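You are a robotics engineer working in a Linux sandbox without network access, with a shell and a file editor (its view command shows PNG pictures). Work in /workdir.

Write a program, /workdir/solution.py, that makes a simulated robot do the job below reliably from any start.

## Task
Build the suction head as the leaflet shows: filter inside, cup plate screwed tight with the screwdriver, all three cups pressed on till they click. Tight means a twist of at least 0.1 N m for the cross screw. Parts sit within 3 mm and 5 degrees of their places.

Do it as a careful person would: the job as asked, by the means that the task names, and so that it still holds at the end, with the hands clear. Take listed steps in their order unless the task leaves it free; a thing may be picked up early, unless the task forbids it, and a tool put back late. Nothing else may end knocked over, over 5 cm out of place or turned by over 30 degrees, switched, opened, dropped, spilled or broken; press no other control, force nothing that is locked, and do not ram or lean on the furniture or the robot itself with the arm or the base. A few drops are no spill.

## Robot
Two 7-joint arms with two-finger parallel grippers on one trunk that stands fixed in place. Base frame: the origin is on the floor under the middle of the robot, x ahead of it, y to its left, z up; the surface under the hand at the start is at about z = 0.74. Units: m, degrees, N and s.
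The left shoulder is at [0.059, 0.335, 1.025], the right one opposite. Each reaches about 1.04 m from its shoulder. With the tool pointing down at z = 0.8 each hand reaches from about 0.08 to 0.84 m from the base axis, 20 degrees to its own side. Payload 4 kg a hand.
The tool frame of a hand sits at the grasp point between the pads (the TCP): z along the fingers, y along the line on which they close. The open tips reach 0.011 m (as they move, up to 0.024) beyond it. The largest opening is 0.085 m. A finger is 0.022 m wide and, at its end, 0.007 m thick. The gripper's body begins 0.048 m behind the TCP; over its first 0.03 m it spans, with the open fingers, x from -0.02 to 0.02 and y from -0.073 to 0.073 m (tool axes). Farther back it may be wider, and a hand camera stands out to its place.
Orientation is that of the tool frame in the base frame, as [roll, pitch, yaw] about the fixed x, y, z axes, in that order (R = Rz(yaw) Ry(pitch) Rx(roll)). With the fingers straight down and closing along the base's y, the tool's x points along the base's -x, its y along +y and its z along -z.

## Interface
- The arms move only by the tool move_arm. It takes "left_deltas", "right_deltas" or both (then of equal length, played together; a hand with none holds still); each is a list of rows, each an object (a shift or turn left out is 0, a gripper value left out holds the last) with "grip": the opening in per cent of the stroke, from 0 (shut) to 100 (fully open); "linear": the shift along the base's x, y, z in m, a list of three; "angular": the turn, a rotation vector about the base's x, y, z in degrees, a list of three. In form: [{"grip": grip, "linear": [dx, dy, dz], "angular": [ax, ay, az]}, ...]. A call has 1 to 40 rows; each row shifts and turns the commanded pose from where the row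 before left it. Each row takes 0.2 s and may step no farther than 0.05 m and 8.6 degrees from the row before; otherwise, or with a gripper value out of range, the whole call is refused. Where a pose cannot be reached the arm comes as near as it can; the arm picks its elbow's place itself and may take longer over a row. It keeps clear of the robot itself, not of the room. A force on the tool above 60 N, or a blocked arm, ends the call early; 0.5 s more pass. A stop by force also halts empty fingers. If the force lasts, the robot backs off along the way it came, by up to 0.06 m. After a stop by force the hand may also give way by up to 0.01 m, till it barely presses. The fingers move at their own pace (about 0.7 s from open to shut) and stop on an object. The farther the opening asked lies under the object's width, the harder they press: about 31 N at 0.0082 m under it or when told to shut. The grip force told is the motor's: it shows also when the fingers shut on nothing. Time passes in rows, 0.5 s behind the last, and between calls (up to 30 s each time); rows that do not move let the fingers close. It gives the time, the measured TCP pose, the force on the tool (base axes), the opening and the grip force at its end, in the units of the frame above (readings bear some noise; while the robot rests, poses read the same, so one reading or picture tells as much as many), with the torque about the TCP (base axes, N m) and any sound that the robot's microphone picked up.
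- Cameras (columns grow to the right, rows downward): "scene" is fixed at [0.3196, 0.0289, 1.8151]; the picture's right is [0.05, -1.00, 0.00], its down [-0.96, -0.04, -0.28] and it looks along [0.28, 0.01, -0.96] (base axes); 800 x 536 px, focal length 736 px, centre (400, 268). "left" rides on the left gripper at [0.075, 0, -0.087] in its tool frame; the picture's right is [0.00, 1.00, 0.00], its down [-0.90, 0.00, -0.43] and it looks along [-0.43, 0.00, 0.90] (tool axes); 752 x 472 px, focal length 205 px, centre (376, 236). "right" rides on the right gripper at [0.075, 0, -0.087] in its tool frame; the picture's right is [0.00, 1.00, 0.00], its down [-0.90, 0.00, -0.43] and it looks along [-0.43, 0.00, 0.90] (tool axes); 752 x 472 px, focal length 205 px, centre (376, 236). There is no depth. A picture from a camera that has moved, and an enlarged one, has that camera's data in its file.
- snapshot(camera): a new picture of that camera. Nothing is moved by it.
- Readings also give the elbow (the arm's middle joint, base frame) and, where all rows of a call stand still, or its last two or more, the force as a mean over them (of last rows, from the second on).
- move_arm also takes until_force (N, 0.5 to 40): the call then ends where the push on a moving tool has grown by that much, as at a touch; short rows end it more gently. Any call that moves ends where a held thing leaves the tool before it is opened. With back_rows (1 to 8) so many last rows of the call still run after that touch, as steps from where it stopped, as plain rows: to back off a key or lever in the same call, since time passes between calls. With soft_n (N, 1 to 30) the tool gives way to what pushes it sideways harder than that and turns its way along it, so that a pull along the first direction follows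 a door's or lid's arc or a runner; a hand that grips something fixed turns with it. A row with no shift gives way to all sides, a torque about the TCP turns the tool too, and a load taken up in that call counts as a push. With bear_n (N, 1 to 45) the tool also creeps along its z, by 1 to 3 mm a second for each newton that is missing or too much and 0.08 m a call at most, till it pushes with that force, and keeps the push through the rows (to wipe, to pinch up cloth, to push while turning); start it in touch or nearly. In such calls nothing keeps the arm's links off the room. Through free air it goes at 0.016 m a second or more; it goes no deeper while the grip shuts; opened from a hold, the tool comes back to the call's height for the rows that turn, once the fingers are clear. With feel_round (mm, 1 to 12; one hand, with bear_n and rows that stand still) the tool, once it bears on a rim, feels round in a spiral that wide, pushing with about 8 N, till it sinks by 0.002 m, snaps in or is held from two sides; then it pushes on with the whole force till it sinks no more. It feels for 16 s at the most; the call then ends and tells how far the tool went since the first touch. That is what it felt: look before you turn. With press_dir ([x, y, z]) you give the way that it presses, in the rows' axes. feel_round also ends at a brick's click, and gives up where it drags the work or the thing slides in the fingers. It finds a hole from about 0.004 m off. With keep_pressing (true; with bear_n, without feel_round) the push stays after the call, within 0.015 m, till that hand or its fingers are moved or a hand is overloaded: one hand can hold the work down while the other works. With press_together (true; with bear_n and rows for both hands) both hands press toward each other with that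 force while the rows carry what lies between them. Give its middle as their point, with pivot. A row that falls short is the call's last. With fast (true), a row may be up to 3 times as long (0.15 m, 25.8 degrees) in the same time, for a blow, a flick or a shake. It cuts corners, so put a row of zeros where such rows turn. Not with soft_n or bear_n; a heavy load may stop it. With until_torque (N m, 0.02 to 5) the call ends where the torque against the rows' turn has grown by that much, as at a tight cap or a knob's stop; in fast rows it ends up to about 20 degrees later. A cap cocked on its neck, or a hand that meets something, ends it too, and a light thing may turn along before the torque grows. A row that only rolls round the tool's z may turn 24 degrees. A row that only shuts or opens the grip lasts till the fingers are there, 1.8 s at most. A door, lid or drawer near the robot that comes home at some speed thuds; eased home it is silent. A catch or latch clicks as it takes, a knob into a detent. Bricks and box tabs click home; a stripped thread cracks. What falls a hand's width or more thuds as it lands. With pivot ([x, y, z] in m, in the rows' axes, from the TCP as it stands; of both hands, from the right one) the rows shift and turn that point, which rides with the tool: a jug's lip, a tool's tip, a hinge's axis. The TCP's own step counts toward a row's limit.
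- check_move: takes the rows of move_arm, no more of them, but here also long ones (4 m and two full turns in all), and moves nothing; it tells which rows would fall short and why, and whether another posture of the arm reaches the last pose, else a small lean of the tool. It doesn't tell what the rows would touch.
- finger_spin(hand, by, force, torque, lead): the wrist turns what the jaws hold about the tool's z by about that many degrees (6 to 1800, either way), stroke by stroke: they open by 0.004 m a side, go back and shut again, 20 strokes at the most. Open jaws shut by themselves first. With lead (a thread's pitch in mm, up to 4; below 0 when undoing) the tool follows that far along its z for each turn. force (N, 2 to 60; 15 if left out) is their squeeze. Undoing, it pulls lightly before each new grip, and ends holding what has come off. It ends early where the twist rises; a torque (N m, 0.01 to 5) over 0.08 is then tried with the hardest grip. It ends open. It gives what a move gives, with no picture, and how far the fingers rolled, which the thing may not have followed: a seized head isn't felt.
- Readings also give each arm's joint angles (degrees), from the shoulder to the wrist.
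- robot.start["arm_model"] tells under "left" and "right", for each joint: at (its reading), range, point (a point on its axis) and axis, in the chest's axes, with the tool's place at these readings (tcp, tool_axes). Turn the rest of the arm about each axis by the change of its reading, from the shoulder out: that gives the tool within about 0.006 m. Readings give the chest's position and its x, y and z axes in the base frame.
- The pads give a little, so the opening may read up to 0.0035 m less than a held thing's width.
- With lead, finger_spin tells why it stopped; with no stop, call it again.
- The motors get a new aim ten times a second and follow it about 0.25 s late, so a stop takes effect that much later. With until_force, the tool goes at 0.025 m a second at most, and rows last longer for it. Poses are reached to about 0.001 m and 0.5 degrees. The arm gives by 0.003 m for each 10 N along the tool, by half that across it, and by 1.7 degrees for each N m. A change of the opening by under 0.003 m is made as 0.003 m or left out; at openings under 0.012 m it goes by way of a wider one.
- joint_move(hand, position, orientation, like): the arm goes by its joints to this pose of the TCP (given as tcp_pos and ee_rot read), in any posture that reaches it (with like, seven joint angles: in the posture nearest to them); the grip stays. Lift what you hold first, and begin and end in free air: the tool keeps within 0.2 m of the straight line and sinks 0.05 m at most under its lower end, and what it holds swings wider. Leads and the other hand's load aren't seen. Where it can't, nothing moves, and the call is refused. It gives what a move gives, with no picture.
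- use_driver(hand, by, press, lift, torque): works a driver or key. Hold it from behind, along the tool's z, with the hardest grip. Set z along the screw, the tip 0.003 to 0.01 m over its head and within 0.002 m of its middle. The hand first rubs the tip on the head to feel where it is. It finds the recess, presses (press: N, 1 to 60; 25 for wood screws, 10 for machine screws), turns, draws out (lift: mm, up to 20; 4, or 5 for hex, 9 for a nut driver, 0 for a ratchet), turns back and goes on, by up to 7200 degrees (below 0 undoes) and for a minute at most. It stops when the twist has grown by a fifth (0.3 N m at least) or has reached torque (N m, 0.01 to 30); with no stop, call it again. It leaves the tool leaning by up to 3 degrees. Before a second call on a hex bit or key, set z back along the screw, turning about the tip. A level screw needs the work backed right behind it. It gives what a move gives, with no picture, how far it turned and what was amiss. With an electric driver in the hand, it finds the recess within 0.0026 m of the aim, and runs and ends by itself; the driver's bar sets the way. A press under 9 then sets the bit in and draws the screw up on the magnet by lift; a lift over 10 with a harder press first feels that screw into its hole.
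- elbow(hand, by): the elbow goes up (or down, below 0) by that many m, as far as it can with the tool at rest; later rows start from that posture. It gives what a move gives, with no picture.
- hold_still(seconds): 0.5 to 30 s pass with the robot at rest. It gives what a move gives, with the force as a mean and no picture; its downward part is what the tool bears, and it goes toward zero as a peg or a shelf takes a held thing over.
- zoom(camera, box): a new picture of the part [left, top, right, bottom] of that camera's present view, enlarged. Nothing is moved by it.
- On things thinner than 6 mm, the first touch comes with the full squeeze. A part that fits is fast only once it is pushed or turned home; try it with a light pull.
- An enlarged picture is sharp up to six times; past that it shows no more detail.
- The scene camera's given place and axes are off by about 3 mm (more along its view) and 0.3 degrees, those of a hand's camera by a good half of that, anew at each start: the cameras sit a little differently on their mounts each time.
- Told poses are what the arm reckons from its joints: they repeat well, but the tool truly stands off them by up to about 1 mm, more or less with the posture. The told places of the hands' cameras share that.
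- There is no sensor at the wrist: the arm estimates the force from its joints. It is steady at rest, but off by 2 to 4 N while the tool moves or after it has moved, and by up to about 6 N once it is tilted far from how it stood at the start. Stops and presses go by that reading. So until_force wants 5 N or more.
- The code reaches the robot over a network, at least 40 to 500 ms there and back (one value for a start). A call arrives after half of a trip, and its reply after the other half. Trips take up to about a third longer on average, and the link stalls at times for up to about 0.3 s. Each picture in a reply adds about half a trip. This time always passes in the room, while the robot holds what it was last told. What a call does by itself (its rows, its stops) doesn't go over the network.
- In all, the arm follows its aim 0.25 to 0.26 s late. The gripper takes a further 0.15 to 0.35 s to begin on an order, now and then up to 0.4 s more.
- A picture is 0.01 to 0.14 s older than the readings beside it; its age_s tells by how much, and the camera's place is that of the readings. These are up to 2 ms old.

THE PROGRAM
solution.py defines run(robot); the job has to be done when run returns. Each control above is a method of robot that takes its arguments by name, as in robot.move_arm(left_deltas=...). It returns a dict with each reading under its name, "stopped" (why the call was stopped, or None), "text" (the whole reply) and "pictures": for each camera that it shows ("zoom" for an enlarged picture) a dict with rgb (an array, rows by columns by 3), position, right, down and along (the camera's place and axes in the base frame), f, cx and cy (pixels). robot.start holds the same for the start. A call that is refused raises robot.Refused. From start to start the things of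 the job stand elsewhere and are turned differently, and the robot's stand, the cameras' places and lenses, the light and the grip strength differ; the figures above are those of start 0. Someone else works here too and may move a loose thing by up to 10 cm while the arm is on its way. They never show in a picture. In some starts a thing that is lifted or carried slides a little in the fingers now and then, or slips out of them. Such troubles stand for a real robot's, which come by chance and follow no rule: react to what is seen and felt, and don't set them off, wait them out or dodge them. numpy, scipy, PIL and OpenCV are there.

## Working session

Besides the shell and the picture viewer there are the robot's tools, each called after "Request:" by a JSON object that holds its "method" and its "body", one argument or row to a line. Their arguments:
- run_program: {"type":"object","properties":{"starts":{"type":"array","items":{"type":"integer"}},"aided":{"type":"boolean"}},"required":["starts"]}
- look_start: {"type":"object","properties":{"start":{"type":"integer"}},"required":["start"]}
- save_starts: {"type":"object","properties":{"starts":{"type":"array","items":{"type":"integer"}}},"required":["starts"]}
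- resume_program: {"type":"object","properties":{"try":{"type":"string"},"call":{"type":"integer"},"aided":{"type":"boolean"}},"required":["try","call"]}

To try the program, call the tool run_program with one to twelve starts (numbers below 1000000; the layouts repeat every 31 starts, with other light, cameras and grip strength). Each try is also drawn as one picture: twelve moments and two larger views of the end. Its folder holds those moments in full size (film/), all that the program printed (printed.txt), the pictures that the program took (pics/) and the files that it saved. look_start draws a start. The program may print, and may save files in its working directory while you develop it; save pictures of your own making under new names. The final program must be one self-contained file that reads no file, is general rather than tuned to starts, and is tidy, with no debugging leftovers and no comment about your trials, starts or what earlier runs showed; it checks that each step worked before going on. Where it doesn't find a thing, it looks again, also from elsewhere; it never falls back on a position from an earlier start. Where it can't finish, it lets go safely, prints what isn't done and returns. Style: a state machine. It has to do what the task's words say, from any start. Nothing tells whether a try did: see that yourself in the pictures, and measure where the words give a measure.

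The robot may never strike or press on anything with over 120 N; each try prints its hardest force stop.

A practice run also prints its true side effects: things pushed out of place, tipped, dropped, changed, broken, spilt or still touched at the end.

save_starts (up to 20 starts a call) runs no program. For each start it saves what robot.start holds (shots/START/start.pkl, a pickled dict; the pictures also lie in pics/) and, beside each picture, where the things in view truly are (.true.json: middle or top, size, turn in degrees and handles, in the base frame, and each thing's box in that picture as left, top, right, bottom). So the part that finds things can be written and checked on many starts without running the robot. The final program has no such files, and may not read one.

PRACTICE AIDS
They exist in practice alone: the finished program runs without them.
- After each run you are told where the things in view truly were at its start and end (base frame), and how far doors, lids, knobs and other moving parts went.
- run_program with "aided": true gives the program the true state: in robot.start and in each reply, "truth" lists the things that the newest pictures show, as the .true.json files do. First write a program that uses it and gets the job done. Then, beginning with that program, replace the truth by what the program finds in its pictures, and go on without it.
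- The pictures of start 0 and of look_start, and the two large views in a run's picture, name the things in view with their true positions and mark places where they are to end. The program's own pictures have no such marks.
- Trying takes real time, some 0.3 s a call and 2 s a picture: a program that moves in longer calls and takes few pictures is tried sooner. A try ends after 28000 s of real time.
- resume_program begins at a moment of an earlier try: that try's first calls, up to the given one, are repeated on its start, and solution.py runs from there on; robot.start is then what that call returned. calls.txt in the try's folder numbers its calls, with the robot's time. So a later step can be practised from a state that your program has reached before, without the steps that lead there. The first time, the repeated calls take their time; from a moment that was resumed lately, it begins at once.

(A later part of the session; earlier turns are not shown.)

```bash
cd /workdir && cat src/60_hands*
```

```text
# ----------------------------------------------------------- finding and handling

HOVER = 0.05
STROKE_TURN = 270
TILES = [np.array([x, y, TABLE]) for y in (-0.26, 0.04, 0.34) for x in (0.4, 0.62, 0.84)]


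def probing(pitch, rings):
    """Level offsets from the middle outward, on a grid of triangles."""
    grid = [pitch * (i * X + j * heading(60)) for i, j in itertools.product(range(-rings, rings + 1), repeat=2)]
    return sorted((p for p in grid if np.linalg.norm(p) < pitch * (rings + 0.01)), key=np.linalg.norm)


class Worker:
    """The skills that the job's steps are made of: to find, take, carry, set in and put down."""

    def __init__(self, robot):
        readings = dict(robot.start)
        self.left, self.right = self.arms = [Arm(robot, name, readings) for name in ("left", "right")]
        self.scene = Camera(robot, "scene")
        self.bench, self.last_taken, self.tried, self.heads = None, None, [], {}

    def other(self, arm):
        return self.right if arm is self.left else self.left

    # Getting about

    def travel(self, arm, goal, alone=True):
        """Takes a hand to a pose by the lowest way that clears the bench."""
        if near(arm.pose, goal, 0.003, 2):
            return
        if alone and not near(self.other(arm).pose, self.other(arm).parking, 0.01, 5):
            self.travel(self.other(arm), self.other(arm).parking, alone=False)
        relief, points = self.bench.relief(), arm.points()
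        aside = pose([0.45, 0.15 * arm.side, 0.9], tool_axes(120 * arm.side))
        for by_way_of, height in itertools.product(([], [aside]), np.arange(0.03, 0.2, 0.02)):
            way = [arm.within_reach(raised(T, max(0, TABLE + height - apply(T, points)[:, 2].min())))
                   for T in (arm.pose, *by_way_of, goal)]
            cruise = arm.path(way, 0.012, 4)[len(arm.path(way[:1], 0.012, 4)) - 1:]
            if all(relief.room(apply(raised(T, -0.012), points)) == 0.012 for T in cruise) and arm.can_follow(way + [goal]):
                return arm.go(*way, goal, step=0.03 if arm.load else 0.045)
        raise Setback(f"the {arm.name} hand has no clear way")

    def park(self):
        for arm in self.arms:
            self.travel(arm, arm.parking, alone=False)

    # Finding

    def scan(self, look, in_the_way):
        """Notes the loose things that one camera shows; look(point, radius) takes its pictures."""
        bench = self.bench
        for kind, guesses in bench.coloured_spots(look(), in_the_way):
            known = [t for t in bench.all(kind) if any(apart(t.middle, foot) < 0.008 for foot, _ in guesses)]
            middle = np.mean([foot for foot, _ in guesses], axis=0) + 0.02 * Z
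            thing = known[0] if known else bench.recognise(kind, look(middle, kind.radius + 0.03), guesses, 0.007)
            if thing:
                bench.note(thing)
        if bench.unseen(SCREW):
            marks = [mark for tile in TILES for mark in bench.small_marks(look(tile, 0.17), in_the_way)]
            examined, screws = [screw.middle for screw in bench.all(SCREW)], []
            for _, point in sorted(marks, key=lambda mark: -mark[0])[:10]:
                if sum(bench.trust(screw) > 0.42 for screw in screws) < bench.unseen(SCREW) \
                        and all(apart(point, p) > 0.01 for p in examined):
                    examined.append(point)
                    view = look(point, 0.03)
                    guesses = [(foot, None) for foot in bench.footings(SCREW, view, point)]
                    screws += filter(None, [guesses and bench.recognise(SCREW, view, guesses, 0.003)])
            for screw in sorted(screws, key=bench.trust, reverse=True)[:bench.unseen(SCREW)]:
                bench.note(screw)

    def survey(self):
        """Finds the loose things with the scene camera and, while some are missing, with the hands' cameras."""
        self.park()
        self.scan(self.scene.look, [])
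        for (x, y, yaw), arm in itertools.product(((0.0, 0.1, 170), (-0.15, 0.2, 30)), self.arms):
            if any(self.bench.unseen(kind) for kind in KINDS):
                lookout = pose(origin(self.bench.housing) + [x, y * arm.side, 0.14], tool_axes(yaw * arm.side))
                self.travel(arm, arm.within_reach(lookout))
                self.scan(arm.look, moved(arm.pose, [box(*b.T) for b in hand_boxes(arm.opening)[:7]]))

    def find(self, kind):
        self.survey()
        if not self.bench.all(kind):
            raise Setback(f"no {kind.name} is to be seen")
        return self.bench.all(kind)

    def look_again(self, arm, thing):
        """A close look at a thing under the hand; returns it as it now lies."""
        kind = thing.kind
        hint = bearing(thing.pose[:3, 0] if kind is CUP_PLATE else thing.axis)
        floors = [floor for floor in self.bench.floors(kind, thing.middle) if abs(floor - thing.floor) < 0.02]
        guesses = [(np.append(thing.middle[:2], floor), hint) for floor in floors or [thing.floor]]
        self.bench.forget(thing)
        seen = self.bench.recognise(kind, arm.look(thing.middle, kind.radius + 0.012), guesses, 0.004)
        if not seen:
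            self.bench.misses.append(thing.middle)
            raise Setback(f"the {kind.name} is not where it was")
        self.bench.note(seen)
        return seen

    def confirm(self, kind, seats):
        """Looks which of these seats hold their part, and records those; returns whether the kind is complete."""
        self.park()
        view = self.scene.look(origin(self.bench.housing), 0.1)
        self.bench.mounted = [thing for thing in self.bench.mounted if thing.kind is not kind]
        for seat in seats:
            seen, quality = fit([view], SEATED_LOOKS[kind], seat, (0.002, 0.002, 0), rounds=5)
            if quality > 0.4 and apart(origin(seen), origin(seat)) < 0.003:
                self.bench.mounted.append(Thing(kind, seat))
        return not self.bench.free_seats(kind)

    # Taking

    def plan(self, thing, goals, arms, for_good=True, limit=np.inf, more=()):
        """The best grasp that brings a thing to one of the goals: for good, or just to another place."""
        grasps = plain_grasps if thing.kind is not SCREW else head_grasps if for_good else any_screw_grasps
        return best_grasp(arms, thing, grasps(thing), goals, self.bench.relief(thing, more), self.tried, limit)

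    def take(self, thing, plan):
        """Takes a thing by the grasp that plan(thing) gives; returns the arm, or None if there is no grasp."""
        for looks in range(4):
            grasp = plan(thing)
            if not grasp:
                return None
            arm, hover = grasp.arm, grasp.arm.within_reach(raised(grasp.pose, HOVER))
            if looks and near(arm.pose, hover, 0.015, 20):
                break
            try:
                if abs(arm.opening - grasp.opening) > 0.002:
                    arm.grip(grasp.opening)
                self.travel(arm, hover)
            except Setback:
                self.tried.append(grasp.pose)
                raise
            thing = self.look_again(arm, thing)
        else:
            raise Setback(f"the {thing.kind.name} looks different from each side")
        self.tried.append(grasp.pose)
        self.close_on(thing, grasp)
        self.last_taken = thing
        arm.lift(0.02, step=0.008)
        return arm

    def close_on(self, thing, grasp):
        arm, kind = grasp.arm, thing.kind
        if abs(arm.opening - grasp.opening) > 0.002:
            arm.grip(grasp.opening)
        arm.go_exactly(raised(grasp.pose, HOVER - 0.005))
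        self.bench.forget(thing)
        if arm.lower(HOVER - 0.005, 10, 0.004) and origin(arm.pose)[2] > origin(grasp.pose)[2] + 0.003:
            raise Setback(f"the fingers met something on their way to the {kind.name}")
        rise = 0.0
        if kind is SCREW and arm.lower(0.004, 5, 0.001):
            rise = origin(arm.pose)[2] + 0.001 - origin(grasp.pose)[2]
            arm.lift(0.001)
        arm.go_exactly(raised(grasp.pose, rise))
        hold = inverse(raised(arm.pose, -rise)) @ thing.pose
        arm.grip(0)
        least, most = (0.003, 0.021) if kind is SCREW else (0.55 * kind.width, kind.width + 0.003)
        if not least < arm.opening < most:
            arm.grip(grasp.opening)
            raise Setback(f"the fingers did not close on the {kind.name}")
        arm.load = Thing(kind, shifted(hold, -apply(hold, kind.grip_at * Z)[1] * Y))

    def check_load(self, arm):
        """Measures how the load sits in the fingers; returns the picture."""
        kind = arm.load.kind
        view = arm.look(arm.held.along(0.3 * kind.length), kind.radius + 0.02)
        pivot = pose(arm.load.along(kind.grip_at))
        squeeze = np.diag([1, min(1, arm.opening / kind.width) if kind is SUCTION_CUP else 1, 1, 1])
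        looks = [(name.replace("rough", "grey"), moved(squeeze @ inverse(pivot) @ arm.load.pose, solids))
                 for name, solids in kind.looks]
        shift = (0.002, 0.0007, 0.0002 if kind is SCREW else 0.0015)
        T, quality = fit([view], looks, arm.pose @ pivot, shift, (1, 3, 2), arm.pose[:3, :3], rounds=5)
        arm.load = Thing(kind, inverse(arm.pose) @ T @ inverse(pivot) @ arm.load.pose, quality)
        if quality < 0.3:
            raise Setback(f"the {kind.name} sits askew in the fingers")
        return view

    # Giving up the load

    def choose_goal(self, arm, goals):
        _, goal = best_goal(arm, arm.load.pose, arm.opening + 0.006, goals, self.bench.relief())
        if goal is None:
            raise Setback(f"the {arm.load.kind.name} cannot be brought to its place as it is held")
        return goal

    def bring(self, arm, goal, height, marks=None):
        """Carries the load to this height over the goal; returns the goal as the marks round it show it there."""
        self.travel(arm, raised(goal @ inverse(arm.load.pose), height))
        view = self.check_load(arm)
        if not marks:
            return goal
        seen, quality = fit([view], marks, goal, (0.002, 0.002, 0), hidden=arm.held.solids, rounds=5)
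        return seen if quality > 0.35 else goal

    def set_in(self, arm, goal, depth, slack, offsets):
        """Lowers the load into a seat of this depth till it is within the slack of the goal, trying each offset."""
        for offset in offsets:
            seat = shifted(goal, offset) @ inverse(arm.load.pose)
            arm.go_exactly(raised(seat, depth + 0.003))
            arm.lower(depth + 0.006)
            if origin(arm.pose)[2] < origin(seat)[2] + slack:
                return
            arm.lift(origin(seat)[2] + depth + 0.003 - origin(arm.pose)[2], step=0.004)
        raise Setback(f"the {arm.load.kind.name} does not go in")

    def release(self, arm, play=0.008):
        """Opens the fingers a little and lifts them off."""
        arm.let_go(max(arm.opening, arm.load.kind.width) + play)
        arm.lift(HOVER, step=0.01)

    def put_down(self, arm, goals):
        goal = self.choose_goal(arm, goals)
        self.travel(arm, raised(goal @ inverse(arm.load.pose), 0.02))
        arm.lower(0.033)
        self.release(arm)

    def move_aside(self, thing, side):
        """Moves a thing to a spare place, where either hand can take it well; returns whether it could."""
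        places = spare_places(thing.kind, self.bench.relief(), side)
        arm = self.take(thing, lambda seen: self.plan(seen, places, self.arms, for_good=False))
        if arm:
            self.put_down(arm, places)
        return bool(arm)

    def fetch(self, kind, goals, arms=None):
        """Takes a thing so that it can go to one of the goals, moving awkward ones or their neighbours first."""
        arms = arms or self.arms
        side = min(arms, key=lambda arm: apart(arm.shoulder, origin(goals[0][0]))).side
        for limit in (9, 14, 19, np.inf):
            things = self.find(kind)
            plans = [(grasp.cost, i) for i, thing in enumerate(things) if (grasp := self.plan(thing, goals, arms, limit=limit))]
            if plans:
                arm = self.take(things[min(plans)[1]], lambda seen: self.plan(seen, goals, arms, limit=limit + 3))
                if arm:
                    return arm
                continue
            neighbours = [t for t in self.bench.loose if t.kind not in (kind, DRIVER)
                          and any(apart(t.middle, thing.middle) < t.kind.radius + 0.06 for thing in things)]
            any(self.move_aside(thing, side) for thing in things + neighbours)
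        for thing in self.bench.all(kind):
            self.bench.forget(thing)
        raise Setback(f"there is no way to take the {kind.name}")

    def hand_over(self, giver, hold, width):
        """The other hand takes the screwdriver, to hold it in this way where it is so wide."""
        taker = self.other(giver)
        taker.grip(width + 0.025)
        self.travel(taker, backed(giver.held.pose @ inverse(hold), 0.08), alone=False)
        view = taker.look(giver.held.middle, 0.1)
        to_middle = pose(0.11 * Z)
        looks = [(name, moved(inverse(to_middle), solids)) for name, solids in DRIVER_HELD]
        hidden = moved(giver.pose, [box(*b.T) for b in hand_boxes(giver.opening)[:6]])
        seen, quality = fit([view], looks, giver.held.pose @ to_middle, (0.0015, 0.0015, 0.001), (1, 1, 0),
                            giver.held.pose[:3, :3], hidden, rounds=5)
        if quality < 0.3:
            raise Setback("the screwdriver does not show where it should be held")
        grasp = seen @ inverse(to_middle) @ inverse(hold)
        taker.go_exactly(backed(grasp, 0.06))
        taker.move(grasp, step=0.004, until_force=8)
        if not near(taker.pose, grasp, 0.004, 3):
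            taker.go(backed(taker.pose, 0.08))
            raise Setback("the fingers met the screwdriver too early")
        taker.grip(0)
        if abs(taker.opening - width) > 0.004:
            taker.grip(width + 0.025)
            taker.go(backed(taker.pose, 0.08))
            raise Setback("the fingers did not close on the screwdriver")
        taker.load = Thing(DRIVER, hold)
        giver.let_go(giver.opening + 0.025)
        giver.go(backed(giver.pose, 0.09), step=0.02)

    # Driving

    def driver_axes(self, arm, head):
        """How to hold the screwdriver at a stroke's start: upright, or leaning as far as the arm's length asks."""
        boss = apply(self.bench.housing, (BOSS_TOP + 0.015) * Z)
        toward = np.cross(Z, unit((arm.shoulder - head) * [1, 1, 0]))
        yaw = arm.posture(pose(head + 0.16 * Z, tool_axes(0)))[3] + STROKE_TURN / 2 + 5
        R = tool_axes(yaw) @ arm.load.pose[:3, :3]
        for lean in range(12):
            leaning = swing(R[:, 2], turn(toward, lean) @ Z) @ R
            poses = [pose(boss, leaning)] + [pose(head, leaning @ turn(Z, -a)) for a in range(0, STROKE_TURN + 1, 45)]
            if all(arm.posture(T @ inverse(arm.load.pose))[0] < 0.725 for T in poses):
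                break
        return leaning

    def find_bit(self, arm, R):
        """Measures where the bit is: by a touch on the plate's boss, and in a picture with the boss behind it."""
        boss = apply(self.bench.housing, BOSS_TOP * Z)
        self.travel(arm, pose(boss + 0.012 * Z, R) @ inverse(arm.load.pose))
        for _ in range(3):
            if not arm.lower(0.025, 5, 0.001):
                raise Setback("the bit does not touch the plate")
            excess = origin(arm.held.pose)[2] - boss[2]
            arm.load = Thing(DRIVER, arm.load.pose @ pose(-excess * Z))
            if abs(excess) < 0.0006:
                break
        arm.lift(0.01)
        view, held = arm.look(origin(arm.held.pose), 0.03), arm.held.pose
        starts = [held @ pose(held[:3, :3].T @ arm.pose[:3, 0] * x, turn(Z, a)) for x in (0, -0.004, 0.004) for a in (0, 45)]
        seen, quality = max((fit([view], [("dark", WINGS)], T, (0.002, 0.0015, 0), (0, 0, 20), arm.pose[:3, :3],
                                 moved(T, BLADE)) for T in starts), key=lambda result: result[1])
        if quality < 0.4:
            raise Setback("the bit does not show where it should be")
        tip = apply(inverse(arm.pose), origin(seen))
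        arm.load = Thing(DRIVER, pose(tip, swing(arm.load.axis, arm.load.along(0.165) - tip) @ arm.load.pose[:3, :3]))

    def set_bit(self, arm, head, R):
        """Lowers the bit into the recess of the screw head at this point."""
        arm.go(*[pose(head + height * Z, R) @ inverse(arm.load.pose) for height in (0.022, 0.005)], step=0.012)
        arm.rest()
        miss = (head - origin(arm.held.pose)) * [1, 1, 0]
        if np.linalg.norm(miss) > 0.0005:
            arm.go(shifted(arm.pose, miss - 0.001 * Z))
        arm.lower(0.016, 5, 0.001)

    def drive(self, arm, seat):
        """Drives the screw in this seat, stroke by stroke, till its head is down and the twist rises."""
        hole = apply(seat, SCREW.length * Z)
        key = tuple(hole)
        if key not in self.heads:
            self.travel(arm, pose(hole + 0.03 * Z, self.driver_axes(arm, hole)) @ inverse(arm.load.pose))
            seen, quality = fit([arm.look(hole, 0.03)], SEATED_LOOKS[SCREW], seat, (0.002, 0.002, 0),
                                hidden=arm.held.solids, rounds=5)
            if quality < 0.4:
                raise Setback("the screw does not show in its hole")
            self.heads[key] = apply(seen, SCREW.length * Z)
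        for _ in range(14):
            self.find_bit(arm, self.driver_axes(arm, hole))
            R = self.driver_axes(arm, hole)
            self.set_bit(arm, self.heads[key], R)
            pace = 8.2 if hole[2] - origin(arm.held.pose)[2] < 0.0072 else 3.0
            risen = arm.twist(hole, R[:, 2], STROKE_TURN, pace)
            tight = risen is not None and hole[2] - origin(arm.held.pose)[2] > 0.0078 \
                and arm.twist(hole, R[:, 2], 18, 2.0) is not None
            arm.lift(0.03, step=0.006)
            if tight:
                return
        raise Setback("the screw does not get tight")
```

```bash
cd /workdir && cat src/70_job*
```

```text
# ---------------------------------------------------------------------- the job

HANDOVER = pose([0.42, -0.06, 0.805], axes([0, 1, 1], Z))
HANDLE_HOLD = inverse(pose(0.155 * Z, axes(-Z, Y)))


class Job(Worker):
    """The state machine. Each state returns the next one; after a Setback it is entered anew by way of recover."""
    PATIENCE = 16

    def __init__(self, robot):
        super().__init__(robot)
        self.interrupted, self.felt_home, self.tight = None, {CUP_PLATE: [], SUCTION_CUP: []}, 0
        self.driver_home, self.blade_hold = None, None

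    def run(self):
        state, visits = self.get_ready, Counter()
        while state:
            visits[state] += 1
            if visits[state] > self.PATIENCE:
                state = self.give_up
            try:
                following = state()
            except Setback as setback:
                print(f"{state.__name__}: {setback}")
                if state != self.recover:
                    self.interrupted, visits[self.recover] = state, 0
                following = self.recover
            state = following

    def get_ready(self):
        for arm in self.arms:
            arm.unwind()
            arm.calibrate()
            arm.go(raised(arm.pose, 0.09), arm.parking)
        return self.find_fixtures

    def find_fixtures(self):
        if self.bench:
            self.park()
        self.scene.balance(self.scene.look(np.array([0.5, 0.05, TABLE]), 0.15))
        view = self.scene.look()
        housing, leaflet = find_housing(view), find_leaflet(view)
        if housing is None or leaflet is None:
            raise Setback("the housing or the leaflet is not to be seen")
        looks = [("red", SEAL), ("dark", TAPPED_HOLES)]
        housing, _ = fit([self.scene.look(origin(housing), 0.06)], looks, housing, (0.002, 0.002, 0))
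        self.bench = Bench(housing, leaflet)
        places = []
        for yaw in (60, 240):
            self.travel(self.left, pose(origin(housing) + 0.07 * Z, tool_axes(yaw)))
            T, quality = fit([self.left.look(origin(housing), 0.06)], looks, housing, (0.006, 0.006, 0), (0, 0, 2), rounds=5)
            if quality < 0.4:
                raise Setback("the housing is not where it seemed to be")
            places.append(T)
        error = np.mean([origin(T) for T in places], axis=0) - origin(housing)
        yaw = np.mean([bearing(T[:3, 0]) for T in places])
        self.scene.error = self.scene.error + error
        self.bench = Bench(pose(origin(housing) + error, turn(Z, yaw)), shifted(leaflet, error))
        return self.insert_filter

    def insert_filter(self):
        seats = self.bench.seats(AIR_FILTER)
        if self.confirm(AIR_FILTER, seats):
            return self.clear_round_housing
        goals = spun(seats)
        arm = self.fetch(AIR_FILTER, goals)
        goal = self.bring(arm, self.choose_goal(arm, goals), 0.045, [("red", moved(pose(FILTER_DEPTH * Z), SEAL))])
        self.set_in(arm, goal, FILTER_DEPTH, 0.004, probing(0.0015, 2))
        self.release(arm)
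        return self.insert_filter

    def clear_round_housing(self):
        """Moves away the screws and cups that the growing head would overhang."""
        self.survey()
        bench = self.bench
        head = moved(bench.housing, CUP_PLATE.solids) + [s for seat in bench.seats(SUCTION_CUP) for s in moved(seat, CUP)]
        for thing in bench.all(SCREW) + bench.all(SUCTION_CUP):
            places = spare_places(thing.kind, bench.relief(), 1)
            if apart(thing.middle, origin(bench.housing)) < 0.16:
                now, later = (self.plan(thing, places, self.arms, False, more=more) for more in ((), head))
                if now and (not later or later.cost > now.cost + 2.5) and self.move_aside(thing, 1):
                    return self.clear_round_housing
        return self.seat_plate

    def seat_plate(self):
        if self.confirm(CUP_PLATE, self.felt_home[CUP_PLATE]):
            return self.stand_screw
        goal = self.bench.housing
        arm = self.fetch(CUP_PLATE, [(goal, 0)])
        self.bring(arm, goal, 0.035)
        self.set_in(arm, goal, 0.014, 0.0025, probing(0.0012, 2))
        self.felt_home[CUP_PLATE] = [goal]
        self.bench.mounted.append(Thing(CUP_PLATE, goal))
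        self.release(arm)
        return self.seat_plate

    def stand_screw(self):
        if self.confirm(SCREW, self.bench.seats(SCREW)):
            return self.take_driver
        goals = spun([raised(seat, 0.002) for seat in self.bench.free_seats(SCREW)])
        arm = self.fetch(SCREW, goals)
        if abs(arm.opening - SCREW.width) > 0.002:
            raise Setback("the screw is not held by its head")
        goal = self.bring(arm, self.choose_goal(arm, goals), 0.016, [("dark", [ring(0.0034, PLATE_TOP - 0.0025)])])
        self.set_in(arm, goal, PLATE_TOP - 0.002, 0.003, probing(0.0012, 2))
        self.release(arm, 0.005)
        return self.stand_screw

    def take_driver(self):
        """The right hand lifts the screwdriver by its blade, and the left takes its handle from behind."""
        giver = self.fetch(DRIVER, [(HANDOVER, 0)], [self.right])
        if self.driver_home is None:
            self.driver_home = self.last_taken.pose
        self.blade_hold = giver.load.pose
        self.travel(giver, HANDOVER @ inverse(giver.load.pose))
        self.hand_over(giver, HANDLE_HOLD, 0.031)
        return self.tighten

    def tighten(self):
        if not self.left.load:
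            return self.take_driver
        self.drive(self.left, self.bench.seats(SCREW)[self.tight])
        self.tight += 1
        return self.tighten if self.tight < SCREW.count else self.return_driver

    def return_driver(self):
        goals = [(raised(self.driver_home, 0.003), 0)]
        if self.left.load:
            self.travel(self.left, HANDOVER @ inverse(self.left.load.pose))
            self.hand_over(self.left, self.blade_hold, DRIVER.width)
            self.put_down(self.right, goals)
        driver, home = self.find(DRIVER)[0], Thing(DRIVER, self.driver_home)
        if apart(driver.middle, home.middle) < 0.015 and angle(driver.axis, home.axis) < 10:
            return self.press_cup
        self.put_down(self.fetch(DRIVER, goals), goals)
        return self.return_driver

    def press_cup(self):
        if self.confirm(SUCTION_CUP, self.felt_home[SUCTION_CUP]):
            print("The suction head is built.")
            return None
        goals = spun(self.bench.free_seats(SUCTION_CUP))
        arm = self.fetch(SUCTION_CUP, goals)
        seat = self.choose_goal(arm, goals)
        nipple = moved(pose(-NIPPLES[0] - CUP_SEAT * Z), BRASS[1:2]) + lathe((-0.005, 0.0078), (0.0005, 0.0078))
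        self.set_in(arm, self.bring(arm, seat, 0.032, [("brass", nipple)]), 0.01, 0.012, [np.zeros(3)])
        if not any(arm.press(force) for force in (14, 20, 27)):
            raise Setback("the cup does not click")
        self.bench.mounted.append(Thing(SUCTION_CUP, seat))
        self.felt_home[SUCTION_CUP] = [cup.pose for cup in self.bench.built_in(SUCTION_CUP)]
        self.release(arm, 0.012)
        return self.press_cup

    def recover(self):
        """Lifts the hands clear and frees them; only a screwdriver in working hold is kept."""
        for arm in sorted(self.arms, key=lambda arm: bool(arm.load)):
            if self.bench and not near(arm.pose, arm.parking, 0.01, 5):
                arm.lift(HOVER if not arm.load else 0.03)
            if arm.load and arm.load.kind is not DRIVER:
                self.put_down(arm, spare_places(arm.load.kind, self.bench.relief(), arm.side))
            elif arm.load and not near(arm.load.pose, HANDLE_HOLD, 0.05, 30):
                home = self.last_taken.pose if self.driver_home is None else self.driver_home
                self.put_down(arm, [(raised(home, 0.003), 0)])
        return self.interrupted

    def give_up(self):
        """Leaves the hands empty and clear, and tells what is not done."""
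        if self.driver_home is not None:
            with suppress(Setback):
                self.return_driver()
        for arm in self.arms:
            with suppress(Setback):
                if arm.load:
                    arm.lower(arm.held.floor - TABLE + 0.005, step=0.005)
                    self.release(arm)
        if self.bench:
            with suppress(Setback):
                self.park()
        for kind in (AIR_FILTER, CUP_PLATE, SCREW, SUCTION_CUP):
            missing = len(self.bench.free_seats(kind)) if self.bench else kind.count
            if missing:
                print(f"Not done: {missing} x {kind.name} not in place.")
        if self.tight < SCREW.count:
            print(f"Not done: {SCREW.count - self.tight} x screw not tight.")


def run(robot):
    Job(robot).run()
```

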